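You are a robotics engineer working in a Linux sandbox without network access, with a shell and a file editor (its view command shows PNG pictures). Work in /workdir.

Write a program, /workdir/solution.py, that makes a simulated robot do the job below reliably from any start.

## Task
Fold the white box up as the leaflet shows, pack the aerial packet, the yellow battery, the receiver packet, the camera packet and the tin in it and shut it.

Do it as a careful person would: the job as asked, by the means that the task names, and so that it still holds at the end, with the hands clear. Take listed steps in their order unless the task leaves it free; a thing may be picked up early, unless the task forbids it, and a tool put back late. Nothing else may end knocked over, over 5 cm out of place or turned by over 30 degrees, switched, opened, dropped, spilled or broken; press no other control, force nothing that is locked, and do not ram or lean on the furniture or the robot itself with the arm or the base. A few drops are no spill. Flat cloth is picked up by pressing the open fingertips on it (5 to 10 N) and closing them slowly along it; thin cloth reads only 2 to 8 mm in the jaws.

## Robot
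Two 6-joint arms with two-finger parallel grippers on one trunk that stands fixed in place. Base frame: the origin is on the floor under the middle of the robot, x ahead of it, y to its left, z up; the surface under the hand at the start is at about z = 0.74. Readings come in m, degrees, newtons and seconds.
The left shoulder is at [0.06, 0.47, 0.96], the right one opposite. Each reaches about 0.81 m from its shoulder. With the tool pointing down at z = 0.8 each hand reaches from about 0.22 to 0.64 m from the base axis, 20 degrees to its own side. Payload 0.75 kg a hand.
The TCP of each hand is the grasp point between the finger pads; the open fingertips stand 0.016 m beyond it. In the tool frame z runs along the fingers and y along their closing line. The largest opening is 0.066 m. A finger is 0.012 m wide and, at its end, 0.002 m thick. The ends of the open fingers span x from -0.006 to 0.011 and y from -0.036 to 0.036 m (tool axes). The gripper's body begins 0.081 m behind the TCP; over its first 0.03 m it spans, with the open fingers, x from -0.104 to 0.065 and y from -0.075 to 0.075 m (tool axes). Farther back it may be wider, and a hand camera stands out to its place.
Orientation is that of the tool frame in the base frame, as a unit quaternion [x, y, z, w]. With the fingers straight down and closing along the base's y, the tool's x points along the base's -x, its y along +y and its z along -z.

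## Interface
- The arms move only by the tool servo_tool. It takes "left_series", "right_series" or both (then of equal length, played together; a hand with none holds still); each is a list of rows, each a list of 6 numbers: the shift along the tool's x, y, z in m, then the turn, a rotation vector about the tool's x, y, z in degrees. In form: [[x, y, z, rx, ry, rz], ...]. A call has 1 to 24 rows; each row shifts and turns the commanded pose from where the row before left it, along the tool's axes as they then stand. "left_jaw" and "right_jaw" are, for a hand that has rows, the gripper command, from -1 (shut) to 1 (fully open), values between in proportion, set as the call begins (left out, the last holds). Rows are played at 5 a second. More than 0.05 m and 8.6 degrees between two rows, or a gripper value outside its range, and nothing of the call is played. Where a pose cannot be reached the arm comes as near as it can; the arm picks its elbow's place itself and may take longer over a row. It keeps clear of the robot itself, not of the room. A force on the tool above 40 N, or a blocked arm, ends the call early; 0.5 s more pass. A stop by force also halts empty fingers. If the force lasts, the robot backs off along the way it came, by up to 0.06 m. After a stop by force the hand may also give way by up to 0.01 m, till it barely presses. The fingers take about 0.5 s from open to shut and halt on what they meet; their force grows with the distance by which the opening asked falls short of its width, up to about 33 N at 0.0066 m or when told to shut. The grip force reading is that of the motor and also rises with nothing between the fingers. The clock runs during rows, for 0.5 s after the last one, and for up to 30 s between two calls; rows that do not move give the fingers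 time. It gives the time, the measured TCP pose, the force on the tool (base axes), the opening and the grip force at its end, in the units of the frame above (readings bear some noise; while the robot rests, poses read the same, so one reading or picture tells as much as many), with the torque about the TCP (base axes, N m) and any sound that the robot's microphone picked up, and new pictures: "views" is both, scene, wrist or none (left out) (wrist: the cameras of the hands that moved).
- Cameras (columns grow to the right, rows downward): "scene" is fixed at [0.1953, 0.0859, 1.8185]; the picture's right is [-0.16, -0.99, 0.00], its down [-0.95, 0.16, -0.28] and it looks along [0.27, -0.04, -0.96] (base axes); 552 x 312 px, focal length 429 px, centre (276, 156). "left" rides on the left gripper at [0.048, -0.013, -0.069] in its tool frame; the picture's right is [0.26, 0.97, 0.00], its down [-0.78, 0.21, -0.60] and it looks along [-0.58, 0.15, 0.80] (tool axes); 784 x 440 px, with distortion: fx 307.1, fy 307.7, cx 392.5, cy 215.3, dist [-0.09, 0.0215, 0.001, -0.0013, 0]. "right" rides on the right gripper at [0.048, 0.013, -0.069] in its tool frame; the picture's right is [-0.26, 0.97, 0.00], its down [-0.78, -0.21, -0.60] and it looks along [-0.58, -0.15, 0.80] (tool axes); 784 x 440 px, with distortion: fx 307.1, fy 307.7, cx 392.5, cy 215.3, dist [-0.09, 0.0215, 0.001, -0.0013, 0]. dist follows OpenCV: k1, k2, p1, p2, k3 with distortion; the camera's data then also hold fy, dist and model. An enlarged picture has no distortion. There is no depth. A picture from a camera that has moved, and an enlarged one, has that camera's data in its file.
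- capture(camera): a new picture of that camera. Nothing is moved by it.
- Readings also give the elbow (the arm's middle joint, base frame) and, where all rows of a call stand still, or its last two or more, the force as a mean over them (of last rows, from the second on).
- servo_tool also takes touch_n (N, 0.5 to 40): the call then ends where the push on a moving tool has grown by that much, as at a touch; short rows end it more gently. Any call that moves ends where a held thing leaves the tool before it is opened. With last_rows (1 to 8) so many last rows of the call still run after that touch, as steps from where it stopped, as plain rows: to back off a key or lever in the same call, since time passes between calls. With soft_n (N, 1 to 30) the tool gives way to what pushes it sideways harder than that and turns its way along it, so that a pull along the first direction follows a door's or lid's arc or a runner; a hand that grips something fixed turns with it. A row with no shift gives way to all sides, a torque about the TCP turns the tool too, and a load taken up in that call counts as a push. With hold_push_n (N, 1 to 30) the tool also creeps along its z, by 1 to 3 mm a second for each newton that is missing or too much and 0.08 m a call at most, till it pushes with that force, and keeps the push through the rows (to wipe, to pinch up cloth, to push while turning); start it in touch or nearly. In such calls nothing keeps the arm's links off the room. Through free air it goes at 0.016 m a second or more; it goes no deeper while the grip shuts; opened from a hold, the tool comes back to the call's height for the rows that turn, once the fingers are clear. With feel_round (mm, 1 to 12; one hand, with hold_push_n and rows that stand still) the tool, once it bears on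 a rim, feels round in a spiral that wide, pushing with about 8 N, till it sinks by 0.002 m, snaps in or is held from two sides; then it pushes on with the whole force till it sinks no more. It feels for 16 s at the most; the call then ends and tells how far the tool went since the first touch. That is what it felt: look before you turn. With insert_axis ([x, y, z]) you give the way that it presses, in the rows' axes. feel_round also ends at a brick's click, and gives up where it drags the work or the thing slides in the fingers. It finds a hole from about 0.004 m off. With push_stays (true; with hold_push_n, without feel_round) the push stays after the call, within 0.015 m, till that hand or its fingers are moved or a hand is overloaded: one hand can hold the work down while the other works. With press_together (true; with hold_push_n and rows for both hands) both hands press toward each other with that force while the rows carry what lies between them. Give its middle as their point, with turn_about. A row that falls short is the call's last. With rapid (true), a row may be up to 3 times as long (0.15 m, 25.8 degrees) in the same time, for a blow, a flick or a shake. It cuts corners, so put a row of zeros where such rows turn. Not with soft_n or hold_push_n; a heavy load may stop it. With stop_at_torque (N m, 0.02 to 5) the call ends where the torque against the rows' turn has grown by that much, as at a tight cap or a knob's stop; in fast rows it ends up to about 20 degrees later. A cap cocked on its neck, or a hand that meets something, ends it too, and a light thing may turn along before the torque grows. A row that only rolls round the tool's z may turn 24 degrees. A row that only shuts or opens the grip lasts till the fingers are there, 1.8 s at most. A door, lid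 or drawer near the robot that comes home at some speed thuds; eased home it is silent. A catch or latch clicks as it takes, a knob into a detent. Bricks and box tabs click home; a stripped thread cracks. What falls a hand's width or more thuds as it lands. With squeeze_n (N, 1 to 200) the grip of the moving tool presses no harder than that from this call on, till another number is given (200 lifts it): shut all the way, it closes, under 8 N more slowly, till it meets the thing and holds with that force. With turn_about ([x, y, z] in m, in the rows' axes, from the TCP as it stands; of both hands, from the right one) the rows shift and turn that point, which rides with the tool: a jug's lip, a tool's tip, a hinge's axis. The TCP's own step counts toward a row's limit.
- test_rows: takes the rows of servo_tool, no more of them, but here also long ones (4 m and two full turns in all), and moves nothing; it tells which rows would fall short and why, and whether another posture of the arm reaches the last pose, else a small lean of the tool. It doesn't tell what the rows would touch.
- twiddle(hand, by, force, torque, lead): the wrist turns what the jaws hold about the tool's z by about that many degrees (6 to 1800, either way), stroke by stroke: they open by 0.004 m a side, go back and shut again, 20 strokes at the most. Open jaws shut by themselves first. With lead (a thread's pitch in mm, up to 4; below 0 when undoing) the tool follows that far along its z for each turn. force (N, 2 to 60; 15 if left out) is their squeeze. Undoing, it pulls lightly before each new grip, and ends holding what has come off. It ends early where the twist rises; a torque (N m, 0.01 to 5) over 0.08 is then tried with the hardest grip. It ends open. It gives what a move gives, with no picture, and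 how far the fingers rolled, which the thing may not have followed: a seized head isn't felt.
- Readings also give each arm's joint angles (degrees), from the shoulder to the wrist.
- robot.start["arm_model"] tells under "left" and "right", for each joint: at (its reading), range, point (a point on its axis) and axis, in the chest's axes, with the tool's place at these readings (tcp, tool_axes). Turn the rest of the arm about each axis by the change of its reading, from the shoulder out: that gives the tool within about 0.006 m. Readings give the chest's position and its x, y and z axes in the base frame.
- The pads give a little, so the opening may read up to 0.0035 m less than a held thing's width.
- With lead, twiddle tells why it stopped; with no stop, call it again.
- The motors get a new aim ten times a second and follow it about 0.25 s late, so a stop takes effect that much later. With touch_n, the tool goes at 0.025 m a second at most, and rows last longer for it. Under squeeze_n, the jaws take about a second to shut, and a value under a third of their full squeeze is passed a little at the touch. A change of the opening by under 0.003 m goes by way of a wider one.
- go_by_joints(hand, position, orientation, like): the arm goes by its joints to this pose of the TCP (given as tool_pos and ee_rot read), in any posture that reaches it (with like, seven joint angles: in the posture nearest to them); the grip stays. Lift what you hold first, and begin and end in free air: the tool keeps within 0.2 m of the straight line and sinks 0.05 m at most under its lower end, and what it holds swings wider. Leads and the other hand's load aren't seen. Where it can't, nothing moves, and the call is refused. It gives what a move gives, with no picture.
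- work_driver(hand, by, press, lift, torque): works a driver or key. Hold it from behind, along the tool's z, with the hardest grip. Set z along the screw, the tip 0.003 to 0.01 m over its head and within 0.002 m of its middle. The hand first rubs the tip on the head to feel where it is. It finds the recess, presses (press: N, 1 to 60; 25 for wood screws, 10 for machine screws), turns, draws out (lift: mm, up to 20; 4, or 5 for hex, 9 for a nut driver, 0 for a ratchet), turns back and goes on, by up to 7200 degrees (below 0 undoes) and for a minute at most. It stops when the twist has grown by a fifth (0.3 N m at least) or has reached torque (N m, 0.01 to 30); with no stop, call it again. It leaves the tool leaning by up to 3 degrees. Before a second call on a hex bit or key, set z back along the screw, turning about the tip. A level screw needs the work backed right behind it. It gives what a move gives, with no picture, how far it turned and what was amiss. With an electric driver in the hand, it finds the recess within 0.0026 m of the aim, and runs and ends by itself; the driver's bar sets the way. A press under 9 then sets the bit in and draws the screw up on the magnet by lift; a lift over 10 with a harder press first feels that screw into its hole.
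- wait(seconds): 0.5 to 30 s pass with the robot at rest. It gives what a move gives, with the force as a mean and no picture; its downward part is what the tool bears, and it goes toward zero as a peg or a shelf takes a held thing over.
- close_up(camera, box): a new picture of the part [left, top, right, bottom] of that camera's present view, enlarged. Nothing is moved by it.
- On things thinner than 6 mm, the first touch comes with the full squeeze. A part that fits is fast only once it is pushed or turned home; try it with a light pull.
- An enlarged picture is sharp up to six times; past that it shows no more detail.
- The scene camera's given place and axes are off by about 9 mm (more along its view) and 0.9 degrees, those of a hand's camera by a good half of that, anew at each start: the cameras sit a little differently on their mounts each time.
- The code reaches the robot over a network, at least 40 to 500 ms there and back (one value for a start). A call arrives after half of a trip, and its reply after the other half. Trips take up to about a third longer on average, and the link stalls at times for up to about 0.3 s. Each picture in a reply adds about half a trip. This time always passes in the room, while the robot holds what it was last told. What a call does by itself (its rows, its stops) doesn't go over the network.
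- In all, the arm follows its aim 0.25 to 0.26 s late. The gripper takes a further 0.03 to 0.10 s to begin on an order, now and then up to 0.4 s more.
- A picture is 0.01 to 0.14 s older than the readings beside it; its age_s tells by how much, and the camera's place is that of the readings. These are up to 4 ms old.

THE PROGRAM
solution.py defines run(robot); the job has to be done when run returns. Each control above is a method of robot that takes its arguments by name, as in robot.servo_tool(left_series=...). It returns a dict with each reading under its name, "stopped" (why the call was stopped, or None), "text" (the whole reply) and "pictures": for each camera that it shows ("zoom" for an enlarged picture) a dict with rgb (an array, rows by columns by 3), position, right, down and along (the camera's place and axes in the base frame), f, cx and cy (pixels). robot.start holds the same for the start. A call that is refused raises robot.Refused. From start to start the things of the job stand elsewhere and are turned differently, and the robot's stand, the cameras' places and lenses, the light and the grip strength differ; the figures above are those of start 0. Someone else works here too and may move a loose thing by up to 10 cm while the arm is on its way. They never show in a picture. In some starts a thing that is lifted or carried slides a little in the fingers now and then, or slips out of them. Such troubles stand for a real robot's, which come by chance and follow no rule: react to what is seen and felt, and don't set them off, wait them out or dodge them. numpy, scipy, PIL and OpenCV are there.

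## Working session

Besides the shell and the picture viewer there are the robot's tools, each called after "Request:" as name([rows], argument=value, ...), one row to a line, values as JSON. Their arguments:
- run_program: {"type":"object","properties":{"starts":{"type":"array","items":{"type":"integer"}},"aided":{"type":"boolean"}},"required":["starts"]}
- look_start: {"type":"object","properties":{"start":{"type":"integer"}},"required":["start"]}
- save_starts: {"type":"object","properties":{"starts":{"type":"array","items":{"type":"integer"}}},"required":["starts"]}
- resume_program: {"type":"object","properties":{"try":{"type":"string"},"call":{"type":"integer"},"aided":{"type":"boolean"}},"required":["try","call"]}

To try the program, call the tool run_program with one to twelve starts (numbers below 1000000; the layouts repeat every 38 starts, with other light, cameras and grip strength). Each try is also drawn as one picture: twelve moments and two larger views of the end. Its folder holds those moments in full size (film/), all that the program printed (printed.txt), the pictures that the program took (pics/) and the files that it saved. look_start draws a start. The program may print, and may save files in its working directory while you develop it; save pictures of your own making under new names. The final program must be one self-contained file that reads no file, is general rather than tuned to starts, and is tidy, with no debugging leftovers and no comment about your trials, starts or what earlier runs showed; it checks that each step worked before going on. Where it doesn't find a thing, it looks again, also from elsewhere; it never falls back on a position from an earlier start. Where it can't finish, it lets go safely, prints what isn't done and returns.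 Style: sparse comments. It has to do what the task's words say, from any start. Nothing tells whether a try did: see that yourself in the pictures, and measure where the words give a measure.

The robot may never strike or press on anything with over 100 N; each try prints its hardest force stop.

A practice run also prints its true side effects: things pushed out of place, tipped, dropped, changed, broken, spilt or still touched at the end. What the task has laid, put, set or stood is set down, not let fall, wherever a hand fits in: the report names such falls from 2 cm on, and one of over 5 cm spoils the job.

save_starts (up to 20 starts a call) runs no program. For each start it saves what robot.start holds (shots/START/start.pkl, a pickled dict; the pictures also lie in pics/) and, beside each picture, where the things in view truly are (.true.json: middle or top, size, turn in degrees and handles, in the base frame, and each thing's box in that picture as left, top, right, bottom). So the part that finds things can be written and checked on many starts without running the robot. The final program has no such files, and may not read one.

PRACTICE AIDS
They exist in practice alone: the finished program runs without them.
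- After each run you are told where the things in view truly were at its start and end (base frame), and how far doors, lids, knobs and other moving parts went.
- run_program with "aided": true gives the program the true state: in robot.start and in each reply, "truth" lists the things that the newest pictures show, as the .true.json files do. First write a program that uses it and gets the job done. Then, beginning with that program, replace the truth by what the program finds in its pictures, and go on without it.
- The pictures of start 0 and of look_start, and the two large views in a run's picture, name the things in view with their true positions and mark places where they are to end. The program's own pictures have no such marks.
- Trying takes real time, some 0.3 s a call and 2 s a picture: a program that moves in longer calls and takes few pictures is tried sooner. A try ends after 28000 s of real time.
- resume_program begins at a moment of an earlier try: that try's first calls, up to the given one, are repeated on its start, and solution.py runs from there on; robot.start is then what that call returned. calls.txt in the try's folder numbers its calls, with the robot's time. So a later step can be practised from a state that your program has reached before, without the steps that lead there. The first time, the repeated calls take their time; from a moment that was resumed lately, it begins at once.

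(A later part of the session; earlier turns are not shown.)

Request:
run_program(starts=[114,116,119,127,132,136,138,140,142,144,146,149])

```text
start 114: the program ran to its end; ended at 576 s after 421 calls; force stops 0; side effects: none; picture: runs/070_start114/film.png
truly, at the start (base frame, m): white box middle [0.462, -0.034, 0.741], turned -1.0 degrees; aerial packet middle [0.364, 0.449, 0.751], turned 26.0 degrees; white box inside top [0.463, -0.032, 0.743], turned -1.0 degrees; yellow battery middle [0.47, -0.42, 0.75], turned 4.0 degrees; receiver packet middle [0.505, 0.443, 0.75], turned 167.0 degrees; camera packet middle [0.335, 0.306, 0.751], turned -78.0 degrees; tin middle [0.592, -0.32, 0.751], turned -103.0 degrees; white box left lid wing middle [0.35, 0.177, 0.741], turned to 0.0 degrees (shut 90.0, open 0.0); white box left front ear middle [0.336, -0.14, 0.741], turned to -0.0 degrees (shut 90.0, open 0.0); white box lid flap middle [0.466, 0.268, 0.741], turned to 0.0 degrees (shut 90.0, open 0.0); white box left side middle [0.337, -0.032, 0.741], turned to 0.0 degrees (shut 90.0, open 0.0); white box lid middle [0.465, 0.172, 0.741], turned to 0.0 degrees (shut 90.0, open 0.0); white box left back ear middle [0.338, 0.073, 0.741], turned to 0.0 degrees (shut 90.0, open 0.0); white box back wall middle [0.464, 0.072, 0.741], turned to -0.0 degrees (shut 90.0, open 0.0); white box front wall middle [0.461, -0.14, 0.741], turned to -0.0 degrees (shut 90.0, open 0.0); white box wall top middle [0.461, -0.167, 0.741], turned to -0.0 degrees (shut 90.0, open 0.0)
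truly, at the end (base frame, m): white box middle [0.403, -0.066, 0.742], turned -1.0 degrees; aerial packet middle [0.364, 0.449, 0.751], turned 26.0 degrees; white box inside top [0.403, -0.065, 0.743], turned -1.0 degrees; yellow battery middle [0.502, -0.429, 0.75], turned -29.0 degrees; receiver packet middle [0.505, 0.443, 0.75], turned 167.0 degrees; camera packet middle [0.424, 0.355, 0.751], turned 17.0 degrees; tin middle [0.592, -0.32, 0.751], turned -103.0 degrees; white box inner wall middle [0.402, -0.226, 0.742], turned to 0.0 degrees (shut 90.0, open 0.0); white box lid flap middle [0.406, 0.236, 0.741], turned to 0.0 degrees (shut 90.0, open 0.0); white box wall top middle [0.402, -0.199, 0.742], turned to -0.1 degrees (shut 90.0, open 0.0); white box front wall middle [0.402, -0.172, 0.742], turned to 0.2 degrees (shut 90.0, open 0.0); white box left front ear middle [0.277, -0.172, 0.746], turned to 0.2 degrees (shut 90.0, open 0.0); white box lid middle [0.405, 0.14, 0.741], turned to 0.0 degrees (shut 90.0, open 0.0); white box left lid wing middle [0.29, 0.144, 0.742], turned to 0.1 degrees (shut 90.0, open 0.0); white box right front ear middle [0.511, -0.174, 0.765], turned to -11.4 degrees (shut 90.0, open 0.0); white box right lid wing middle [0.521, 0.142, 0.742], turned to 0.1 degrees (shut 90.0, open 0.0)
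truly, parts that move: white box left lid wing turns from 90 (shut) to 0 (open) degrees: 0 at the start, 0 to 0.1 on the way, 0.1 at the end; white box left front ear turns from 90 (shut) to 0 (open) degrees: -0 at the start, -0 to 0.2 on the way, 0.2 at the end; white box lid flap turns from 90 (shut) to 0 (open) degrees: 0 at the start, 0 to 0 on the way, 0 at the end; white box left side turns from 90 (shut) to 0 (open) degrees: 0 at the start, 0 to 27.2 on the way, 10.2 at the end; white box lid turns from 90 (shut) to 0 (open) degrees: 0 at the start, -0.1 to 0 on the way, 0 at the end; white box left back ear turns from 90 (shut) to 0 (open) degrees: 0 at the start, 0 to 0.1 on the way, 0.1 at the end; white box back wall turns from 90 (shut) to 0 (open) degrees: -0 at the start, -0 to 0.1 on the way, -0 at the end; white box front wall turns from 90 (shut) to 0 (open) degrees: -0 at the start, -0 to 0.3 on the way, 0.2 at the end
Trying again: the box is not where it was
Trying again: the box is not where it was
Trying again: the box is not where it was
Trying again: the box is not where it was
Stopped (it would not stay). Not done: fold the sides up, turn the ears in, lock the front wall, fold the wings up, fold the flap up, pack the things, shut the lid

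start 116: the program ran to its end; ended at 1347 s after 798 calls; force stops 0; side effects: none; picture: runs/070_start116/film.png
truly, at the start (base frame, m): white box middle [0.436, -0.075, 0.741], turned -3.0 degrees; aerial packet middle [0.511, 0.368, 0.751], turned 101.0 degrees; white box inside top [0.436, -0.074, 0.743], turned -3.0 degrees; yellow battery middle [0.558, -0.365, 0.75], turned 48.0 degrees; receiver packet middle [0.297, 0.25, 0.75], turned 78.0 degrees; camera packet middle [0.614, 0.237, 0.751], turned -15.0 degrees; tin middle [0.29, -0.359, 0.751], turned -37.0 degrees; white box left lid wing middle [0.333, 0.141, 0.741], turned to 0.0 degrees (shut 90.0, open 0.0); white box left back ear middle [0.317, 0.037, 0.741], turned to 0.0 degrees (shut 90.0, open 0.0); white box lid middle [0.448, 0.131, 0.741], turned to 0.0 degrees (shut 90.0, open 0.0); white box lid flap middle [0.454, 0.226, 0.741], turned to 0.0 degrees (shut 90.0, open 0.0); white box back wall middle [0.442, 0.03, 0.741], turned to -0.0 degrees (shut 90.0, open 0.0); white box left side middle [0.31, -0.068, 0.741], turned to 0.0 degrees (shut 90.0, open 0.0); white box left front ear middle [0.304, -0.175, 0.741], turned to -0.0 degrees (shut 90.0, open 0.0); white box right lid wing middle [0.564, 0.127, 0.741], turned to 0.0 degrees (shut 90.0, open 0.0); white box right back ear middle [0.567, 0.022, 0.741], turned to 0.0 degrees (shut 90.0, open 0.0)
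truly, at the end (base frame, m): white box middle [0.413, -0.072, 0.741], turned -2.0 degrees; white box inside top [0.413, -0.07, 0.743], turned -2.0 degrees; tin middle [0.469, -0.033, 0.754], turned -17.0 degrees; white box wall top middle [0.411, -0.15, 0.79], turned to 80.6 degrees (shut 90.0, open 0.0); white box front wall middle [0.411, -0.154, 0.766], turned to 89.5 degrees (shut 90.0, open 0.0); white box inner wall middle [0.411, -0.147, 0.767], turned to 98.4 degrees (shut 90.0, open 0.0); white box lid flap middle [0.411, -0.142, 0.763], turned to 85.2 degrees (shut 90.0, open 0.0); white box lid middle [0.413, -0.065, 0.786], turned to 94.6 degrees (shut 90.0, open 0.0); white box left side middle [0.312, -0.069, 0.766], turned to 89.6 degrees (shut 90.0, open 0.0); white box back wall middle [0.416, 0.01, 0.766], turned to 87.9 degrees (shut 90.0, open 0.0); white box right lid wing middle [0.509, -0.071, 0.768], turned to 93.8 degrees (shut 90.0, open 0.0); white box right side middle [0.515, -0.075, 0.766], turned to 89.6 degrees (shut 90.0, open 0.0); white box right back ear middle [0.49, 0.004, 0.766], turned to 90.2 degrees (shut 90.0, open 0.0); leaflet middle [0.745, -0.192, 0.873], turned -87.0 degrees
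truly, parts that move: white box left lid wing turns from 90 (shut) to 0 (open) degrees: 0 at the start, 0 to 158.8 on the way, 92.9 at the end; white box left back ear turns from 90 (shut) to 0 (open) degrees: 0 at the start, -22.9 to 162.4 on the way, 90.2 at the end; white box lid turns from 90 (shut) to 0 (open) degrees: 0 at the start, -0.2 to 94.6 on the way, 94.6 at the end; white box lid flap turns from 90 (shut) to 0 (open) degrees: 0 at the start, -0.1 to 111.6 on the way, 85.2 at the end; white box back wall turns from 90 (shut) to 0 (open) degrees: -0 at the start, -0.1 to 90.5 on the way, 87.9 at the end; white box left side turns from 90 (shut) to 0 (open) degrees: 0 at the start, 0 to 144.3 on the way, 89.6 at the end; white box left front ear turns from 90 (shut) to 0 (open) degrees: -0 at the start, -23 to 161.1 on the way, 89.6 at the end; white box right lid wing turns from 90 (shut) to 0 (open) degrees: 0 at the start, 0 to 160.2 on the way, 93.8 at the end
Trying again: the camera packet was not gripped
The box is folded, packed and shut.

start 119: the program ran to its end; ended at 1262 s after 803 calls; force stops 0; side effects: none; picture: runs/070_start119/film.png
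truly, at the start (base frame, m): white box middle [0.38, 0.049, 0.741], turned 0.0 degrees; aerial packet middle [0.41, 0.491, 0.751], turned 1.0 degrees; white box inside top [0.38, 0.051, 0.743], turned 0.0 degrees; yellow battery middle [0.355, -0.265, 0.75], turned 160.0 degrees; receiver packet middle [0.634, 0.43, 0.75], turned -98.0 degrees; camera packet middle [0.463, 0.415, 0.751], turned 157.0 degrees; tin middle [0.563, -0.208, 0.751], turned -25.0 degrees; white box lid flap middle [0.382, 0.352, 0.741], turned to 0.0 degrees (shut 90.0, open 0.0); white box lid middle [0.382, 0.256, 0.741], turned to 0.0 degrees (shut 90.0, open 0.0); white box wall top middle [0.379, -0.084, 0.741], turned to -0.0 degrees (shut 90.0, open 0.0); white box front wall middle [0.379, -0.056, 0.741], turned to -0.0 degrees (shut 90.0, open 0.0); white box inner wall middle [0.378, -0.111, 0.741], turned to -0.0 degrees (shut 90.0, open 0.0); white box left lid wing middle [0.266, 0.26, 0.741], turned to 0.0 degrees (shut 90.0, open 0.0); white box left front ear middle [0.253, -0.057, 0.741], turned to -0.0 degrees (shut 90.0, open 0.0); white box right lid wing middle [0.497, 0.258, 0.741], turned to 0.0 degrees (shut 90.0, open 0.0); white box left side middle [0.254, 0.051, 0.741], turned to 0.0 degrees (shut 90.0, open 0.0)
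truly, at the end (base frame, m): white box middle [0.412, -0.054, 0.741], turned -1.0 degrees; white box inside top [0.412, -0.053, 0.743], turned -1.0 degrees; tin middle [0.468, -0.015, 0.754], turned 13.0 degrees; white box wall top middle [0.41, -0.133, 0.79], turned to 81.1 degrees (shut 90.0, open 0.0); white box front wall middle [0.41, -0.136, 0.766], turned to 89.5 degrees (shut 90.0, open 0.0); white box inner wall middle [0.41, -0.129, 0.767], turned to 98.0 degrees (shut 90.0, open 0.0); white box lid flap middle [0.411, -0.125, 0.763], turned to 84.9 degrees (shut 90.0, open 0.0); white box lid middle [0.412, -0.048, 0.786], turned to 94.8 degrees (shut 90.0, open 0.0); white box left side middle [0.31, -0.052, 0.766], turned to 89.6 degrees (shut 90.0, open 0.0); white box back wall middle [0.414, 0.028, 0.766], turned to 87.6 degrees (shut 90.0, open 0.0); white box right lid wing middle [0.508, -0.052, 0.768], turned to 92.6 degrees (shut 90.0, open 0.0); white box right side middle [0.514, -0.057, 0.766], turned to 89.6 degrees (shut 90.0, open 0.0); white box right back ear middle [0.488, 0.022, 0.766], turned to 89.9 degrees (shut 90.0, open 0.0); leaflet middle [0.739, -0.088, 0.873], turned -91.0 degrees
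truly, parts that move: white box lid flap turns from 90 (shut) to 0 (open) degrees: 0 at the start, -0.1 to 110.1 on the way, 84.9 at the end; white box lid turns from 90 (shut) to 0 (open) degrees: 0 at the start, -0.3 to 94.8 on the way, 94.8 at the end; white box wall top turns from 90 (shut) to 0 (open) degrees: -0 at the start, -0.1 to 98.4 on the way, 81.1 at the end; white box front wall turns from 90 (shut) to 0 (open) degrees: -0 at the start, -0 to 90.8 on the way, 89.5 at the end; white box inner wall turns from 90 (shut) to 0 (open) degrees: -0 at the start, -0 to 109.2 on the way, 98 at the end; white box left lid wing turns from 90 (shut) to 0 (open) degrees: 0 at the start, 0 to 157.4 on the way, 92.1 at the end; white box left front ear turns from 90 (shut) to 0 (open) degrees: -0 at the start, -22.7 to 165 on the way, 89.6 at the end; white box right lid wing turns from 90 (shut) to 0 (open) degrees: 0 at the start, 0 to 158.4 on the way, 92.6 at the end
Trying again: the receiver packet was not gripped
The box is folded, packed and shut.

start 127: the program ran to its end; ended at 1261 s after 797 calls; force stops 0; side effects: none; picture: runs/070_start127/film.png
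truly, at the start (base frame, m): white box middle [0.358, 0.034, 0.741], turned 1.0 degrees; aerial packet middle [0.31, 0.456, 0.751], turned -83.0 degrees; white box inside top [0.358, 0.036, 0.743], turned 1.0 degrees; yellow battery middle [0.54, -0.193, 0.75], turned -65.0 degrees; receiver packet middle [0.563, 0.361, 0.75], turned 23.0 degrees; camera packet middle [0.471, 0.482, 0.751], turned -92.0 degrees; tin middle [0.388, -0.363, 0.751], turned 84.0 degrees; white box lid middle [0.353, 0.24, 0.741], turned to 0.0 degrees (shut 90.0, open 0.0); white box back wall middle [0.355, 0.14, 0.741], turned to -0.0 degrees (shut 90.0, open 0.0); white box lid flap middle [0.351, 0.336, 0.741], turned to 0.0 degrees (shut 90.0, open 0.0); white box left lid wing middle [0.237, 0.241, 0.741], turned to 0.0 degrees (shut 90.0, open 0.0); white box right lid wing middle [0.468, 0.246, 0.741], turned to 0.0 degrees (shut 90.0, open 0.0); white box left back ear middle [0.23, 0.136, 0.741], turned to 0.0 degrees (shut 90.0, open 0.0); white box right back ear middle [0.481, 0.142, 0.741], turned to 0.0 degrees (shut 90.0, open 0.0); white box left front ear middle [0.235, -0.076, 0.741], turned to -0.0 degrees (shut 90.0, open 0.0); white box front wall middle [0.36, -0.072, 0.741], turned to -0.0 degrees (shut 90.0, open 0.0)
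truly, at the end (base frame, m): white box middle [0.401, -0.061, 0.741], turned -4.0 degrees; white box inside top [0.401, -0.059, 0.743], turned -4.0 degrees; tin middle [0.459, -0.025, 0.754], turned 99.0 degrees; white box wall top middle [0.396, -0.139, 0.79], turned to 80.6 degrees (shut 90.0, open 0.0); white box front wall middle [0.395, -0.143, 0.766], turned to 89.5 degrees (shut 90.0, open 0.0); white box inner wall middle [0.396, -0.136, 0.767], turned to 98.4 degrees (shut 90.0, open 0.0); white box lid flap middle [0.396, -0.131, 0.763], turned to 85.7 degrees (shut 90.0, open 0.0); white box lid middle [0.402, -0.055, 0.786], turned to 94.1 degrees (shut 90.0, open 0.0); white box left side middle [0.3, -0.054, 0.766], turned to 89.6 degrees (shut 90.0, open 0.0); white box right lid wing middle [0.498, -0.064, 0.768], turned to 92.6 degrees (shut 90.0, open 0.0); white box right side middle [0.503, -0.068, 0.766], turned to 89.6 degrees (shut 90.0, open 0.0); white box back wall middle [0.407, 0.021, 0.766], turned to 88.3 degrees (shut 90.0, open 0.0); white box right back ear middle [0.481, 0.011, 0.766], turned to 90.8 degrees (shut 90.0, open 0.0); leaflet middle [0.7, 0.003, 0.873], turned -87.0 degrees
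truly, parts that move: white box lid turns from 90 (shut) to 0 (open) degrees: 0 at the start, -0.3 to 94.1 on the way, 94.1 at the end; white box back wall turns from 90 (shut) to 0 (open) degrees: -0 at the start, -0.1 to 90.7 on the way, 88.3 at the end; white box lid flap turns from 90 (shut) to 0 (open) degrees: 0 at the start, -0.1 to 109.6 on the way, 85.7 at the end; white box left lid wing turns from 90 (shut) to 0 (open) degrees: 0 at the start, 0 to 144.9 on the way, 87.8 at the end; white box right lid wing turns from 90 (shut) to 0 (open) degrees: 0 at the start, 0 to 158.8 on the way, 92.6 at the end; white box left back ear turns from 90 (shut) to 0 (open) degrees: 0 at the start, -22.2 to 162.1 on the way, 90.8 at the end; white box right back ear turns from 90 (shut) to 0 (open) degrees: 0 at the start, -31.8 to 162.4 on the way, 90.8 at the end; white box left front ear turns from 90 (shut) to 0 (open) degrees: -0 at the start, -22.3 to 161.1 on the way, 89.6 at the end
The box is folded, packed and shut.

start 132: the program ran to its end; ended at 1305 s after 934 calls; force stops 0; side effects: none; picture: runs/070_start132/film.png
truly, at the start (base frame, m): white box middle [0.405, -0.149, 0.741], turned 3.0 degrees; aerial packet middle [0.607, 0.365, 0.751], turned -115.0 degrees; white box inside top [0.405, -0.147, 0.743], turned 3.0 degrees; yellow battery middle [0.557, -0.426, 0.75], turned 37.0 degrees; receiver packet middle [0.333, 0.219, 0.75], turned -92.0 degrees; camera packet middle [0.484, 0.286, 0.751], turned 39.0 degrees; tin middle [0.379, -0.396, 0.751], turned -25.0 degrees; white box left side middle [0.28, -0.156, 0.741], turned to 0.0 degrees (shut 90.0, open 0.0); white box lid flap middle [0.387, 0.153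, 0.741], turned to 0.0 degrees (shut 90.0, open 0.0); white box left lid wing middle [0.277, 0.053, 0.741], turned to 0.0 degrees (shut 90.0, open 0.0); white box lid middle [0.393, 0.057, 0.741], turned to 0.0 degrees (shut 90.0, open 0.0); white box left front ear middle [0.286, -0.264, 0.741], turned to -0.0 degrees (shut 90.0, open 0.0); white box left back ear middle [0.274, -0.051, 0.741], turned to 0.0 degrees (shut 90.0, open 0.0); white box front wall middle [0.412, -0.254, 0.741], turned to -0.0 degrees (shut 90.0, open 0.0); white box back wall middle [0.399, -0.043, 0.741], turned to -0.0 degrees (shut 90.0, open 0.0); white box wall top middle [0.413, -0.282, 0.741], turned to -0.0 degrees (shut 90.0, open 0.0)
truly, at the end (base frame, m): white box middle [0.415, -0.06, 0.741], turned 1.0 degrees; white box inside top [0.415, -0.058, 0.743], turned 1.0 degrees; tin middle [0.469, -0.019, 0.754], turned 14.0 degrees; white box wall top middle [0.416, -0.138, 0.79], turned to 80.7 degrees (shut 90.0, open 0.0); white box front wall middle [0.416, -0.142, 0.766], turned to 89.5 degrees (shut 90.0, open 0.0); white box inner wall middle [0.416, -0.135, 0.767], turned to 98.4 degrees (shut 90.0, open 0.0); white box lid flap middle [0.416, -0.13, 0.763], turned to 84.8 degrees (shut 90.0, open 0.0); white box lid middle [0.415, -0.053, 0.786], turned to 94.9 degrees (shut 90.0, open 0.0); white box left side middle [0.313, -0.062, 0.766], turned to 89.6 degrees (shut 90.0, open 0.0); white box back wall middle [0.413, 0.023, 0.766], turned to 87.6 degrees (shut 90.0, open 0.0); white box right lid wing middle [0.511, -0.053, 0.768], turned to 93.4 degrees (shut 90.0, open 0.0); white box right side middle [0.516, -0.058, 0.766], turned to 89.6 degrees (shut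 90.0, open 0.0); white box right back ear middle [0.488, 0.02, 0.766], turned to 89.8 degrees (shut 90.0, open 0.0)
truly, parts that move: white box left side turns from 90 (shut) to 0 (open) degrees: 0 at the start, 0 to 143.9 on the way, 89.6 at the end; white box lid flap turns from 90 (shut) to 0 (open) degrees: 0 at the start, -0.1 to 111.4 on the way, 84.8 at the end; white box left lid wing turns from 90 (shut) to 0 (open) degrees: 0 at the start, 0 to 160.7 on the way, 93.7 at the end; white box lid turns from 90 (shut) to 0 (open) degrees: 0 at the start, -0.2 to 94.9 on the way, 94.9 at the end; white box left front ear turns from 90 (shut) to 0 (open) degrees: -0 at the start, -21.7 to 168.4 on the way, 89.6 at the end; white box left back ear turns from 90 (shut) to 0 (open) degrees: 0 at the start, -21.7 to 165.1 on the way, 89.8 at the end; white box front wall turns from 90 (shut) to 0 (open) degrees: -0 at the start, -0 to 90.8 on the way, 89.5 at the end; white box back wall turns from 90 (shut) to 0 (open) degrees: -0 at the start, -0.1 to 90.6 on the way, 87.6 at the end
Trying again: right hand out of reach, approached as far as the arm can: row 1 (row 1: the arm would meet the robot's body; short by 0.008 m and 1.0 degrees)
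Trying again: the aerial packet was not gripped
The box is folded, packed and shut.

start 136: the program ran to its end; ended at 1331 s after 915 calls; force stops 0; side effects: none; picture: runs/070_start136/film.png
truly, at the start (base frame, m): white box middle [0.426, -0.058, 0.741], turned 3.0 degrees; aerial packet middle [0.44, 0.466, 0.751], turned 49.0 degrees; white box inside top [0.426, -0.056, 0.743], turned 3.0 degrees; yellow battery middle [0.415, -0.302, 0.75], turned 79.0 degrees; receiver packet middle [0.337, 0.324, 0.75], turned -170.0 degrees; camera packet middle [0.58, 0.454, 0.751], turned 113.0 degrees; tin middle [0.341, -0.291, 0.751], turned -51.0 degrees; white box lid flap middle [0.411, 0.244, 0.741], turned to 0.0 degrees (shut 90.0, open 0.0); white box left side middle [0.301, -0.064, 0.741], turned to 0.0 degrees (shut 90.0, open 0.0); white box left front ear middle [0.306, -0.172, 0.741], turned to -0.0 degrees (shut 90.0, open 0.0); white box front wall middle [0.431, -0.164, 0.741], turned to -0.0 degrees (shut 90.0, open 0.0); white box lid middle [0.416, 0.148, 0.741], turned to 0.0 degrees (shut 90.0, open 0.0); white box left back ear middle [0.295, 0.041, 0.741], turned to 0.0 degrees (shut 90.0, open 0.0); white box wall top middle [0.433, -0.191, 0.741], turned to -0.0 degrees (shut 90.0, open 0.0); white box right lid wing middle [0.531, 0.157, 0.741], turned to 0.0 degrees (shut 90.0, open 0.0); white box back wall middle [0.421, 0.048, 0.741], turned to -0.0 degrees (shut 90.0, open 0.0)
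truly, at the end (base frame, m): white box middle [0.406, -0.069, 0.741], turned -3.0 degrees; white box inside top [0.406, -0.068, 0.743], turned -3.0 degrees; tin middle [0.461, -0.032, 0.754], turned -13.0 degrees; white box wall top middle [0.402, -0.148, 0.79], turned to 81.0 degrees (shut 90.0, open 0.0); white box front wall middle [0.402, -0.151, 0.766], turned to 89.5 degrees (shut 90.0, open 0.0); white box inner wall middle [0.402, -0.144, 0.767], turned to 98.1 degrees (shut 90.0, open 0.0); white box lid flap middle [0.403, -0.139, 0.763], turned to 84.9 degrees (shut 90.0, open 0.0); white box lid middle [0.407, -0.062, 0.786], turned to 94.9 degrees (shut 90.0, open 0.0); white box left side middle [0.305, -0.064, 0.766], turned to 89.6 degrees (shut 90.0, open 0.0); white box left lid wing middle [0.31, -0.06, 0.768], turned to 92.0 degrees (shut 90.0, open 0.0); white box right lid wing middle [0.502, -0.069, 0.768], turned to 93.0 degrees (shut 90.0, open 0.0); white box right side middle [0.508, -0.074, 0.766], turned to 89.6 degrees (shut 90.0, open 0.0); white box back wall middle [0.41, 0.013, 0.766], turned to 87.6 degrees (shut 90.0, open 0.0); white box right back ear middle [0.485, 0.005, 0.766], turned to 89.8 degrees (shut 90.0, open 0.0); leaflet middle [0.724, 0.071, 0.873], turned -99.0 degrees
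truly, parts that move: white box lid flap turns from 90 (shut) to 0 (open) degrees: 0 at the start, -0.1 to 111.7 on the way, 84.9 at the end; white box left side turns from 90 (shut) to 0 (open) degrees: 0 at the start, 0 to 145.1 on the way, 89.6 at the end; white box left front ear turns from 90 (shut) to 0 (open) degrees: -0 at the start, -25.1 to 163 on the way, 89.6 at the end; white box front wall turns from 90 (shut) to 0 (open) degrees: -0 at the start, -0 to 90.7 on the way, 89.5 at the end; white box lid turns from 90 (shut) to 0 (open) degrees: 0 at the start, -0.2 to 94.9 on the way, 94.9 at the end; white box left back ear turns from 90 (shut) to 0 (open) degrees: 0 at the start, -25.1 to 161.4 on the way, 89.8 at the end; white box wall top turns from 90 (shut) to 0 (open) degrees: -0 at the start, -0.7 to 98.7 on the way, 81 at the end; white box right lid wing turns from 90 (shut) to 0 (open) degrees: 0 at the start, 0 to 159.3 on the way, 93 at the end
Trying again: the receiver packet was not gripped
The box is folded, packed and shut.

start 138: the program ran to its end; ended at 1225 s after 836 calls; force stops 0; side effects: none; picture: runs/070_start138/film.png
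truly, at the start (base frame, m): white box middle [0.412, -0.004, 0.741], turned 156.0 degrees; aerial packet middle [0.514, 0.416, 0.751], turned -180.0 degrees; white box inside top [0.411, -0.006, 0.743], turned 156.0 degrees; yellow battery middle [0.54, -0.279, 0.75], turned 3.0 degrees; receiver packet middle [0.349, 0.418, 0.75], turned -70.0 degrees; camera packet middle [0.561, 0.234, 0.751], turned 0.0 degrees; tin middle [0.529, -0.367, 0.751], turned -152.0 degrees; white box back wall middle [0.368, -0.1, 0.741], turned to -0.0 degrees (shut 90.0, open 0.0); white box right back ear middle [0.254, -0.048, 0.741], turned to 0.0 degrees (shut 90.0, open 0.0); white box lid middle [0.326, -0.192, 0.741], turned to 0.0 degrees (shut 90.0, open 0.0); white box right lid wing middle [0.22, -0.147, 0.741], turned to 0.0 degrees (shut 90.0, open 0.0); white box right front ear middle [0.342, 0.146, 0.741], turned to -0.0 degrees (shut 90.0, open 0.0); white box right side middle [0.297, 0.048, 0.741], turned to 0.0 degrees (shut 90.0, open 0.0); white box left back ear middle [0.482, -0.152, 0.741], turned to 0.0 degrees (shut 90.0, open 0.0); white box left lid wing middle [0.43, -0.243, 0.741], turned to 0.0 degrees (shut 90.0, open 0.0); white box left side middle [0.526, -0.056, 0.741], turned to 0.0 degrees (shut 90.0, open 0.0)
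truly, at the end (base frame, m): white box middle [0.409, 0.064, 0.741], turned -179.0 degrees; white box inside top [0.409, 0.062, 0.743], turned -179.0 degrees; white box wall top middle [0.408, 0.142, 0.79], turned to 80.8 degrees (shut 90.0, open 0.0); white box front wall middle [0.408, 0.145, 0.766], turned to 89.5 degrees (shut 90.0, open 0.0); white box inner wall middle [0.408, 0.138, 0.767], turned to 98.2 degrees (shut 90.0, open 0.0); white box lid flap middle [0.408, 0.134, 0.763], turned to 84.9 degrees (shut 90.0, open 0.0); white box lid middle [0.409, 0.057, 0.786], turned to 94.9 degrees (shut 90.0, open 0.0); white box right side middle [0.307, 0.063, 0.766], turned to 89.6 degrees (shut 90.0, open 0.0); white box right lid wing middle [0.312, 0.058, 0.768], turned to 90.8 degrees (shut 90.0, open 0.0); white box back wall middle [0.409, -0.019, 0.766], turned to 87.6 degrees (shut 90.0, open 0.0); white box left lid wing middle [0.505, 0.06, 0.768], turned to 92.8 degrees (shut 90.0, open 0.0); white box left side middle [0.51, 0.065, 0.766], turned to 89.6 degrees (shut 90.0, open 0.0); leaflet middle [0.758, -0.121, 0.873], turned -98.0 degrees
truly, parts that move: white box back wall turns from 90 (shut) to 0 (open) degrees: -0 at the start, -0.1 to 90.6 on the way, 87.6 at the end; white box right back ear turns from 90 (shut) to 0 (open) degrees: 0 at the start, -23.3 to 162.9 on the way, 89.4 at the end; white box lid turns from 90 (shut) to 0 (open) degrees: 0 at the start, -0.3 to 94.9 on the way, 94.9 at the end; white box right lid wing turns from 90 (shut) to 0 (open) degrees: 0 at the start, 0 to 155.9 on the way, 90.8 at the end; white box right front ear turns from 90 (shut) to 0 (open) degrees: -0 at the start, -23.3 to 161.8 on the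 way, 89.6 at the end; white box right side turns from 90 (shut) to 0 (open) degrees: 0 at the start, 0 to 144.5 on the way, 89.6 at the end; white box left back ear turns from 90 (shut) to 0 (open) degrees: 0 at the start, -22.6 to 162.5 on the way, 89.8 at the end; white box left lid wing turns from 90 (shut) to 0 (open) degrees: 0 at the start, 0 to 159.3 on the way, 92.8 at the end
The tin slipped out of the fingers.
The box is folded, packed and shut.

start 140: the program ran to its end; ended at 1489 s after 1024 calls; force stops 0; side effects: none; picture: runs/070_start140/film.png
truly, at the start (base frame, m): white box middle [0.293, -0.151, 0.741], turned -22.0 degrees; aerial packet middle [0.472, 0.209, 0.751], turned 12.0 degrees; white box inside top [0.294, -0.149, 0.743], turned -22.0 degrees; yellow battery middle [0.441, -0.319, 0.75], turned -111.0 degrees; receiver packet middle [0.291, 0.215, 0.75], turned -5.0 degrees; camera packet middle [0.357, 0.326, 0.751], turned 90.0 degrees; tin middle [0.381, -0.508, 0.751], turned -109.0 degrees; white box lid middle [0.371, 0.04, 0.741], turned to 0.0 degrees (shut 90.0, open 0.0); white box left lid wing middle [0.265, 0.086, 0.741], turned to 0.0 degrees (shut 90.0, open 0.0); white box right front ear middle [0.37, -0.297, 0.741], turned to -0.0 degrees (shut 90.0, open 0.0); white box lid flap middle [0.407, 0.13, 0.741], turned to 0.0 degrees (shut 90.0, open 0.0); white box back wall middle [0.333, -0.053, 0.741], turned to -0.0 degrees (shut 90.0, open 0.0); white box right lid wing middle [0.479, 0.0, 0.741], turned to 0.0 degrees (shut 90.0, open 0.0); white box left back ear middle [0.216, -0.006, 0.741], turned to 0.0 degrees (shut 90.0, open 0.0); white box right side middle [0.41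, -0.198, 0.741], turned to 0.0 degrees (shut 90.0, open 0.0); leaflet middle [0.629, -0.156, 0.873], turned -87.0 degrees
truly, at the end (base frame, m): white box middle [0.389, -0.057, 0.741], turned 0.0 degrees; white box inside top [0.389, -0.055, 0.743], turned 0.0 degrees; tin middle [0.442, -0.017, 0.754], turned -14.0 degrees; white box wall top middle [0.389, -0.135, 0.79], turned to 81.1 degrees (shut 90.0, open 0.0); white box front wall middle [0.389, -0.139, 0.766], turned to 89.5 degrees (shut 90.0, open 0.0); white box inner wall middle [0.389, -0.131, 0.767], turned to 97.9 degrees (shut 90.0, open 0.0); white box lid flap middle [0.389, -0.127, 0.763], turned to 84.9 degrees (shut 90.0, open 0.0); white box lid middle [0.389, -0.05, 0.786], turned to 94.9 degrees (shut 90.0, open 0.0); white box left side middle [0.287, -0.057, 0.766], turned to 89.6 degrees (shut 90.0, open 0.0); white box left lid wing middle [0.292, -0.052, 0.768], turned to 91.6 degrees (shut 90.0, open 0.0); white box right lid wing middle [0.485, -0.052, 0.768], turned to 93.0 degrees (shut 90.0, open 0.0); white box right side middle [0.49, -0.056, 0.766], turned to 89.6 degrees (shut 90.0, open 0.0); white box back wall middle [0.388, 0.026, 0.766], turned to 87.6 degrees (shut 90.0, open 0.0); leaflet middle [0.629, -0.156, 0.873], turned -87.0 degrees; white box right back ear middle [0.463, 0.022, 0.766], turned to 89.8 degrees (shut 90.0, open 0.0); parcel middle [0.693, 0.38, 0.815], turned -86.0 degrees
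truly, parts that move: white box lid turns from 90 (shut) to 0 (open) degrees: 0 at the start, -0.3 to 94.9 on the way, 94.9 at the end; white box left lid wing turns from 90 (shut) to 0 (open) degrees: 0 at the start, 0 to 157.3 on the way, 91.6 at the end; white box right front ear turns from 90 (shut) to 0 (open) degrees: -0 at the start, -23.3 to 170.4 on the way, 89.6 at the end; white box lid flap turns from 90 (shut) to 0 (open) degrees: 0 at the start, -0.1 to 110.2 on the way, 84.9 at the end; white box back wall turns from 90 (shut) to 0 (open) degrees: -0 at the start, -0.1 to 90.6 on the way, 87.6 at the end; white box right lid wing turns from 90 (shut) to 0 (open) degrees: 0 at the start, 0 to 159.9 on the way, 93 at the end; white box left back ear turns from 90 (shut) to 0 (open) degrees: 0 at the start, -13.8 to 163.3 on the way, 89.8 at the end; white box right side turns from 90 (shut) to 0 (open) degrees: 0 at the start, 0 to 144.5 on the way, 89.6 at the end
Trying again: the receiver packet was not gripped
The box is folded, packed and shut.

start 142: the program ran to its end; ended at 1304 s after 772 calls; force stops 0; side effects: none; picture: runs/070_start142/film.png
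truly, at the start (base frame, m): white box middle [0.385, 0.031, 0.741], turned 26.0 degrees; aerial packet middle [0.695, 0.252, 0.751], turned -23.0 degrees; white box inside top [0.384, 0.032, 0.743], turned 26.0 degrees; yellow battery middle [0.336, -0.283, 0.75], turned 81.0 degrees; receiver packet middle [0.488, 0.345, 0.75], turned -115.0 degrees; camera packet middle [0.368, 0.457, 0.751], turned 69.0 degrees; tin middle [0.551, -0.391, 0.751], turned -18.0 degrees; white box right lid wing middle [0.398, 0.269, 0.741], turned to 0.0 degrees (shut 90.0, open 0.0); white box right back ear middle [0.452, 0.18, 0.741], turned to 0.0 degrees (shut 90.0, open 0.0); white box lid middle [0.295, 0.217, 0.741], turned to -0.0 degrees (shut 90.0, open 0.0); white box left side middle [0.272, -0.024, 0.741], turned to 0.0 degrees (shut 90.0, open 0.0); white box left front ear middle [0.319, -0.121, 0.741], turned to -0.0 degrees (shut 90.0, open 0.0); white box back wall middle [0.339, 0.126, 0.741], turned to -0.0 degrees (shut 90.0, open 0.0); white box lid flap middle [0.254, 0.303, 0.741], turned to 0.0 degrees (shut 90.0, open 0.0); white box right side middle [0.498, 0.085, 0.741], turned to 0.0 degrees (shut 90.0, open 0.0); white box front wall middle [0.431, -0.065, 0.741], turned to -0.0 degrees (shut 90.0, open 0.0)
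truly, at the end (base frame, m): white box middle [0.412, -0.058, 0.741], turned 0.0 degrees; white box inside top [0.412, -0.056, 0.743], turned 0.0 degrees; tin middle [0.466, -0.016, 0.754], turned 59.0 degrees; white box wall top middle [0.412, -0.136, 0.79], turned to 79.8 degrees (shut 90.0, open 0.0); white box front wall middle [0.412, -0.14, 0.766], turned to 89.5 degrees (shut 90.0, open 0.0); white box inner wall middle [0.412, -0.133, 0.767], turned to 99.2 degrees (shut 90.0, open 0.0); white box lid flap middle [0.412, -0.128, 0.763], turned to 85.2 degrees (shut 90.0, open 0.0); white box lid middle [0.412, -0.051, 0.786], turned to 94.6 degrees (shut 90.0, open 0.0); white box left side middle [0.31, -0.059, 0.766], turned to 89.6 degrees (shut 90.0, open 0.0); white box left lid wing middle [0.315, -0.054, 0.768], turned to 91.7 degrees (shut 90.0, open 0.0); white box back wall middle [0.411, 0.025, 0.766], turned to 87.8 degrees (shut 90.0, open 0.0); white box right lid wing middle [0.508, -0.053, 0.768], turned to 93.7 degrees (shut 90.0, open 0.0); white box right side middle [0.513, -0.057, 0.766], turned to 89.6 degrees (shut 90.0, open 0.0); white box right back ear middle [0.486, 0.021, 0.766], turned to 90.2 degrees (shut 90.0, open 0.0); leaflet middle [0.697, -0.026, 0.873], turned -92.0 degrees
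truly, parts that move: white box right lid wing turns from 90 (shut) to 0 (open) degrees: 0 at the start, 0 to 160.4 on the way, 93.7 at the end; white box right back ear turns from 90 (shut) to 0 (open) degrees: 0 at the start, -22.3 to 162.3 on the way, 90.2 at the end; white box lid turns from 90 (shut) to 0 (open) degrees: -0 at the start, -0.2 to 94.6 on the way, 94.6 at the end; white box left side turns from 90 (shut) to 0 (open) degrees: 0 at the start, 0 to 143.5 on the way, 89.6 at the end; white box left front ear turns from 90 (shut) to 0 (open) degrees: -0 at the start, -20.7 to 162.5 on the way, 89.6 at the end; white box back wall turns from 90 (shut) to 0 (open) degrees: -0 at the start, -0.1 to 90.7 on the way, 87.8 at the end; white box lid flap turns from 90 (shut) to 0 (open) degrees: 0 at the start, -0.1 to 110 on the way, 85.2 at the end; white box right side turns from 90 (shut) to 0 (open) degrees: 0 at the start, 0 to 144.2 on the way, 89.6 at the end
The box is folded, packed and shut.

start 144: the program ran to its end; ended at 1311 s after 884 calls; force stops 0; side effects: none; picture: runs/070_start144/film.png
truly, at the start (base frame, m): white box middle [0.408, 0.05, 0.741], turned -170.0 degrees; aerial packet middle [0.502, 0.485, 0.751], turned -77.0 degrees; white box inside top [0.408, 0.049, 0.743], turned -170.0 degrees; yellow battery middle [0.419, -0.447, 0.75], turned -175.0 degrees; receiver packet middle [0.528, 0.277, 0.75], turned 31.0 degrees; camera packet middle [0.339, 0.301, 0.751], turned 132.0 degrees; tin middle [0.3, -0.443, 0.751], turned -98.0 degrees; white box inner wall middle [0.379, 0.208, 0.741], turned to 0.0 degrees (shut 90.0, open 0.0); white box wall top middle [0.384, 0.181, 0.741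], turned to -0.0 degrees (shut 90.0, open 0.0); white box front wall middle [0.389, 0.155, 0.741], turned to -0.0 degrees (shut 90.0, open 0.0); white box left front ear middle [0.512, 0.179, 0.741], turned to -0.0 degrees (shut 90.0, open 0.0); white box right back ear middle [0.303, -0.076, 0.741], turned to 0.0 degrees (shut 90.0, open 0.0); white box right front ear middle [0.265, 0.134, 0.741], turned to -0.0 degrees (shut 90.0, open 0.0); white box right side middle [0.284, 0.028, 0.741], turned to 0.0 degrees (shut 90.0, open 0.0); white box right lid wing middle [0.332, -0.176, 0.741], turned to 0.0 degrees (shut 90.0, open 0.0); white box back wall middle [0.427, -0.054, 0.741], turned to -0.0 degrees (shut 90.0, open 0.0)
truly, at the end (base frame, m): white box middle [0.411, 0.063, 0.741], turned -180.0 degrees; white box inside top [0.411, 0.061, 0.743], turned -180.0 degrees; white box wall top middle [0.411, 0.142, 0.79], turned to 80.3 degrees (shut 90.0, open 0.0); white box front wall middle [0.411, 0.145, 0.766], turned to 89.5 degrees (shut 90.0, open 0.0); white box inner wall middle [0.411, 0.138, 0.767], turned to 98.7 degrees (shut 90.0, open 0.0); white box lid flap middle [0.411, 0.133, 0.763], turned to 84.8 degrees (shut 90.0, open 0.0); white box lid middle [0.411, 0.056, 0.786], turned to 94.9 degrees (shut 90.0, open 0.0); white box right side middle [0.309, 0.063, 0.766], turned to 89.6 degrees (shut 90.0, open 0.0); white box right lid wing middle [0.314, 0.058, 0.768], turned to 91.3 degrees (shut 90.0, open 0.0); white box left lid wing middle [0.507, 0.058, 0.768], turned to 92.0 degrees (shut 90.0, open 0.0); white box left side middle [0.512, 0.063, 0.766], turned to 89.6 degrees (shut 90.0, open 0.0); white box back wall middle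 [0.411, -0.02, 0.766], turned to 87.6 degrees (shut 90.0, open 0.0); leaflet middle [0.719, -0.107, 0.873], turned -89.0 degrees; parcel middle [0.743, 0.43, 0.815], turned -86.0 degrees
truly, parts that move: white box inner wall turns from 90 (shut) to 0 (open) degrees: 0 at the start, -0.7 to 114.7 on the way, 98.7 at the end; white box wall top turns from 90 (shut) to 0 (open) degrees: -0 at the start, -0.8 to 98.7 on the way, 80.3 at the end; white box front wall turns from 90 (shut) to 0 (open) degrees: -0 at the start, -0 to 90.8 on the way, 89.5 at the end; white box left front ear turns from 90 (shut) to 0 (open) degrees: -0 at the start, -27.8 to 162.5 on the way, 89.6 at the end; white box right back ear turns from 90 (shut) to 0 (open) degrees: 0 at the start, -23 to 162.1 on the way, 89.3 at the end; white box right front ear turns from 90 (shut) to 0 (open) degrees: -0 at the start, -23.1 to 164.1 on the way, 89.6 at the end; white box right side turns from 90 (shut) to 0 (open) degrees: 0 at the start, 0 to 144.4 on the way, 89.6 at the end; white box right lid wing turns from 90 (shut) to 0 (open) degrees: 0 at the start, 0 to 156.9 on the way, 91.3 at the end
The box is folded, packed and shut.

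start 146: the program ran to its end; ended at 1541 s after 866 calls; force stops 0; side effects: none; picture: runs/070_start146/film.png
truly, at the start (base frame, m): white box middle [0.351, -0.106, 0.741], turned 11.0 degrees; aerial packet middle [0.306, 0.334, 0.751], turned 102.0 degrees; white box inside top [0.351, -0.104, 0.743], turned 11.0 degrees; yellow battery middle [0.541, -0.366, 0.75], turned -165.0 degrees; receiver packet middle [0.472, 0.387, 0.75], turned 141.0 degrees; camera packet middle [0.439, 0.258, 0.751], turned -18.0 degrees; tin middle [0.447, -0.544, 0.751], turned 39.0 degrees; white box front wall middle [0.372, -0.21, 0.741], turned to -0.0 degrees (shut 90.0, open 0.0); white box wall top middle [0.378, -0.237, 0.741], turned to -0.0 degrees (shut 90.0, open 0.0); white box lid middle [0.31, 0.096, 0.741], turned to 0.0 degrees (shut 90.0, open 0.0); white box lid flap middle [0.291, 0.19, 0.741], turned to 0.0 degrees (shut 90.0, open 0.0); white box inner wall middle [0.383, -0.263, 0.741], turned to -0.0 degrees (shut 90.0, open 0.0); white box right lid wing middle [0.423, 0.122, 0.741], turned to 0.0 degrees (shut 90.0, open 0.0); white box right front ear middle [0.495, -0.187, 0.741], turned to -0.0 degrees (shut 90.0, open 0.0); white box left front ear middle [0.249, -0.236, 0.741], turned to -0.0 degrees (shut 90.0, open 0.0); white box right side middle [0.474, -0.081, 0.741], turned to 0.0 degrees (shut 90.0, open 0.0)
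truly, at the end (base frame, m): white box middle [0.393, -0.066, 0.741], turned -1.0 degrees; white box inside top [0.393, -0.064, 0.743], turned -1.0 degrees; tin middle [0.45, -0.028, 0.754], turned 135.0 degrees; white box wall top middle [0.392, -0.144, 0.79], turned to 80.4 degrees (shut 90.0, open 0.0); white box front wall middle [0.392, -0.148, 0.766], turned to 89.5 degrees (shut 90.0, open 0.0); white box inner wall middle [0.392, -0.14, 0.767], turned to 98.6 degrees (shut 90.0, open 0.0); white box lid flap middle [0.392, -0.136, 0.763], turned to 85.1 degrees (shut 90.0, open 0.0); white box lid middle [0.393, -0.059, 0.786], turned to 94.7 degrees (shut 90.0, open 0.0); white box left side middle [0.292, -0.064, 0.766], turned to 89.6 degrees (shut 90.0, open 0.0); white box left lid wing middle [0.297, -0.059, 0.768], turned to 91.6 degrees (shut 90.0, open 0.0); white box right lid wing middle [0.49, -0.063, 0.768], turned to 91.9 degrees (shut 90.0, open 0.0); white box right side middle [0.495, -0.068, 0.766], turned to 89.6 degrees (shut 90.0, open 0.0); white box back wall middle [0.395, 0.017, 0.766], turned to 87.7 degrees (shut 90.0, open 0.0); white box right back ear middle [0.469, 0.011, 0.766], turned to 90.0 degrees (shut 90.0, open 0.0); leaflet middle [0.652, -0.079, 0.873], turned -104.0 degrees; parcel middle [0.693, 0.38, 0.815], turned -86.0 degrees
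truly, parts that move: white box front wall turns from 90 (shut) to 0 (open) degrees: -0 at the start, -0 to 90.7 on the way, 89.5 at the end; white box wall top turns from 90 (shut) to 0 (open) degrees: -0 at the start, -0.1 to 98.7 on the way, 80.4 at the end; white box lid turns from 90 (shut) to 0 (open) degrees: 0 at the start, -0.3 to 94.7 on the way, 94.7 at the end; white box lid flap turns from 90 (shut) to 0 (open) degrees: 0 at the start, -0.1 to 110.2 on the way, 85.1 at the end; white box inner wall turns from 90 (shut) to 0 (open) degrees: -0 at the start, -1.4 to 110.6 on the way, 98.6 at the end; white box right lid wing turns from 90 (shut) to 0 (open) degrees: 0 at the start, 0 to 157.3 on the way, 91.9 at the end; white box right front ear turns from 90 (shut) to 0 (open) degrees: -0 at the start, -27.9 to 162.4 on the way, 89.6 at the end; white box left front ear turns from 90 (shut) to 0 (open) degrees: -0 at the start, -22.7 to 162 on the way, 89.6 at the end
The box is folded, packed and shut.

start 149: the program ran to its end; ended at 1279 s after 883 calls; force stops 0; side effects: none; picture: runs/070_start149/film.png
truly, at the start (base frame, m): white box middle [0.465, -0.08, 0.741], turned 31.0 degrees; aerial packet middle [0.566, 0.279, 0.751], turned 104.0 degrees; white box inside top [0.464, -0.079, 0.743], turned 31.0 degrees; yellow battery middle [0.396, -0.515, 0.75], turned 80.0 degrees; receiver packet middle [0.675, 0.311, 0.75], turned 136.0 degrees; camera packet middle [0.389, 0.299, 0.751], turned -97.0 degrees; tin middle [0.436, -0.361, 0.751], turned -48.0 degrees; white box left front ear middle [0.412, -0.237, 0.741], turned to -0.0 degrees (shut 90.0, open 0.0); white box left side middle [0.357,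 -0.145, 0.741], turned to 0.0 degrees (shut 90.0, open 0.0); white box front wall middle [0.519, -0.171, 0.741], turned to -0.0 degrees (shut 90.0, open 0.0); white box wall top middle [0.533, -0.195, 0.741], turned to -0.0 degrees (shut 90.0, open 0.0); white box left back ear middle [0.303, -0.054, 0.741], turned to 0.0 degrees (shut 90.0, open 0.0); white box inner wall middle [0.547, -0.218, 0.741], turned to -0.0 degrees (shut 90.0, open 0.0); white box back wall middle [0.41, 0.011, 0.741], turned to -0.0 degrees (shut 90.0, open 0.0); white box left lid wing middle [0.258, 0.04, 0.741], turned to 0.0 degrees (shut 90.0, open 0.0); white box right front ear middle [0.627, -0.108, 0.741], turned to -0.0 degrees (shut 90.0, open 0.0)
truly, at the end (base frame, m): white box middle [0.417, -0.058, 0.741], turned 0.0 degrees; white box inside top [0.417, -0.057, 0.743], turned 0.0 degrees; tin middle [0.473, -0.015, 0.754], turned -10.0 degrees; white box wall top middle [0.416, -0.137, 0.79], turned to 81.9 degrees (shut 90.0, open 0.0); white box front wall middle [0.416, -0.14, 0.766], turned to 89.5 degrees (shut 90.0, open 0.0); white box inner wall middle [0.416, -0.133, 0.767], turned to 97.2 degrees (shut 90.0, open 0.0); white box lid flap middle [0.417, -0.129, 0.763], turned to 84.8 degrees (shut 90.0, open 0.0); white box lid middle [0.417, -0.051, 0.786], turned to 94.9 degrees (shut 90.0, open 0.0); white box left side middle [0.315, -0.058, 0.766], turned to 89.6 degrees (shut 90.0, open 0.0); white box left lid wing middle [0.321, -0.053, 0.768], turned to 92.8 degrees (shut 90.0, open 0.0); white box back wall middle [0.417, 0.024, 0.766], turned to 87.6 degrees (shut 90.0, open 0.0); white box right lid wing middle [0.513, -0.054, 0.768], turned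 to 91.9 degrees (shut 90.0, open 0.0); white box right side middle [0.518, -0.059, 0.766], turned to 89.6 degrees (shut 90.0, open 0.0); white box right back ear middle [0.492, 0.02, 0.766], turned to 89.8 degrees (shut 90.0, open 0.0)
truly, parts that move: white box left front ear turns from 90 (shut) to 0 (open) degrees: -0 at the start, -22.8 to 164.6 on the way, 89.6 at the end; white box left side turns from 90 (shut) to 0 (open) degrees: 0 at the start, -0.2 to 144.3 on the way, 89.6 at the end; white box front wall turns from 90 (shut) to 0 (open) degrees: -0 at the start, -0 to 90.9 on the way, 89.5 at the end; white box wall top turns from 90 (shut) to 0 (open) degrees: -0 at the start, -0.8 to 98.8 on the way, 81.9 at the end; white box left back ear turns from 90 (shut) to 0 (open) degrees: 0 at the start, -22.8 to 160.8 on the way, 91.5 at the end; white box inner wall turns from 90 (shut) to 0 (open) degrees: -0 at the start, -1 to 111.2 on the way, 97.2 at the end; white box back wall turns from 90 (shut) to 0 (open) degrees: -0 at the start, -0.1 to 90.5 on the way, 87.6 at the end; white box left lid wing turns from 90 (shut) to 0 (open) degrees: 0 at the start, -0.2 to 159.3 on the way, 92.8 at the end
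The receiver packet slipped out of the fingers.
The box is folded, packed and shut.
```

```bash
cd /workdir; ls runs/070_start114 runs/070_start114/pics | head -120 | tr '\n' ' '; echo; grep -n -i capture runs/070_start114/calls.txt | tail -30; cat off.py
```

```text
runs/070_start114: calls.txt film film.png pics printed.txt solution.py  runs/070_start114/pics: 000_left.json 000_left.png 000_right.json 000_right.png 000_scene.json 000_scene.png 006_right.json 006_right.png 010_right.json 010_right.png 013_right.json 013_right.png 017_right.json 017_right.png 023_left.json 023_left.png 027_left.json 027_left.png 030_left.json 030_left.png 034_left.json 034_left.png 038_left.json 038_left.png 043_right.json 043_right.png 048_left.json 048_left.png 053_right.json 053_right.png 058_left.json 058_left.png 063_right.json 063_right.png 068_left.json 068_left.png 094_left.json 094_left.png 099_right.json 099_right.png 102_right.json 102_right.png 106_right.json 106_right.png 110_left.json 110_left.png 115_right.json 115_right.png 120_left.json 120_left.png 124_right.json 124_right.png 128_right.json 128_right.png 131_right.json 131_right.png 135_right.json 135_right.png 139_left.json 139_left.png 144_right.json 144_right.png 148_left.json 148_left.png 153_right.json 153_right.png 156_right.json 156_right.png 160_right.json 160_right.png 163_right.json 163_right.png 167_left.json 167_left.png 172_right.json 172_right.png 176_left.json 176_left.png 181_right.json 181_right.png 184_right.json 184_right.png 187_right.json 187_right.png 191_right.json 191_right.png 195_left.json 195_left.png 199_right.json 199_right.png 204_left.json 204_left.png 208_right.json 208_right.png 233_right.json 233_right.png 237_right.json 237_right.png 240_right.json 240_right.png 244_left.json 244_left.png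 248_right.json 248_right.png 253_left.json 253_left.png 257_right.json 257_right.png 275_right.json 275_right.png 285_right.json 
154:154 217.0 s capture
157:157 220.9 s capture
160:160 223.9 s capture
163:163 228.0 s capture
167:167 232.8 s capture
171:171 238.1 s capture
175:175 243.7 s capture
179:179 249.4 s capture
202:202 279.5 s capture
205:205 282.6 s capture
208:208 286.6 s capture
212:212 291.4 s capture
216:216 296.7 s capture
220:220 302.2 s capture
224:224 307.9 s capture
241:241 331.2 s capture
250:250 344.3 s capture
266:266 360.6 s capture
299:299 411.9 s capture
305:305 418.9 s capture
321:321 434.7 s capture
330:330 451.5 s capture
339:339 466.1 s capture
355:355 482.5 s capture
364:364 499.6 s capture
373:373 511.9 s capture
390:390 528.6 s capture
397:397 543.0 s capture
406:406 555.1 s capture
413:413 568.9 s capture
"""offline helpers"""
import sys,pickle,glob,json,types,copy,time
from main import *
np.set_printoptions(precision=1,suppress=True,linewidth=190)
def load(run):
    run=glob.glob(f'/workdir/runs/{run}')[0]; S=pickle.load(open(run+'/shots.pkl','rb'))
    P=sorted(p for p in glob.glob(run+'/pics/*.png') if '/000_' not in p and 'scene' not in p); P.sort(key=lambda p:int(p.split('/')[-1].split('_')[0]))
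    for s,p in zip(S,P[len(P)-len(S):]): s['file']=p; s['run']=run.split('/')[-1]; assert s['side'] in p,(p,s['n'])
    return {s['n']:s for s in S}
def restore(s):
    j=json.load(open(s['file'][:-3]+'json')); j=j.get('camera',j); bgr=cv2.imread(s['file'])
    pic=dict(j,rgb=bgr[...,::-1]); v=View(pic,types.SimpleNamespace(side=s['side'],joints=s['joints'],width=s['width'])); v.balls=s['balls']; v.bgr=bgr
    w=World(types.SimpleNamespace(arms={})); vars(w).update(copy.deepcopy(s['world'])); v.mask_fingers(w.mounts.get(v.side) or given_mount(v.side))
    return w,v
def draw(v,f=None,scale=1,text=''):
    o=cv2.resize(v.bgr,None,fx=scale,fy=scale,interpolation=cv2.INTER_CUBIC)
    if f is not None and hasattr(f,'hits'):
        for u,h in zip(f.edges.pixels,f.hits): cv2.circle(o,(int((u[0]+.5)*scale),int((u[1]+.5)*scale)),1+(scale>1),(0,200,0) if h else (0,0,255),-1)
    cv2.putText(o,text,(5,o.shape[0]-10),0,0.6,(0,255,255),1); return o
def grid(ims,cols,scale=1,name='/workdir/v/a.png'):
    ims=[cv2.resize(i,None,fx=scale,fy=scale,interpolation=cv2.INTER_AREA) for i in ims]
    while len(ims)%cols: ims.append(ims[0]*0)
    cv2.imwrite(name,np.vstack([np.hstack(ims[i:i+cols]) for i in range(0,len(ims),cols)]))
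```

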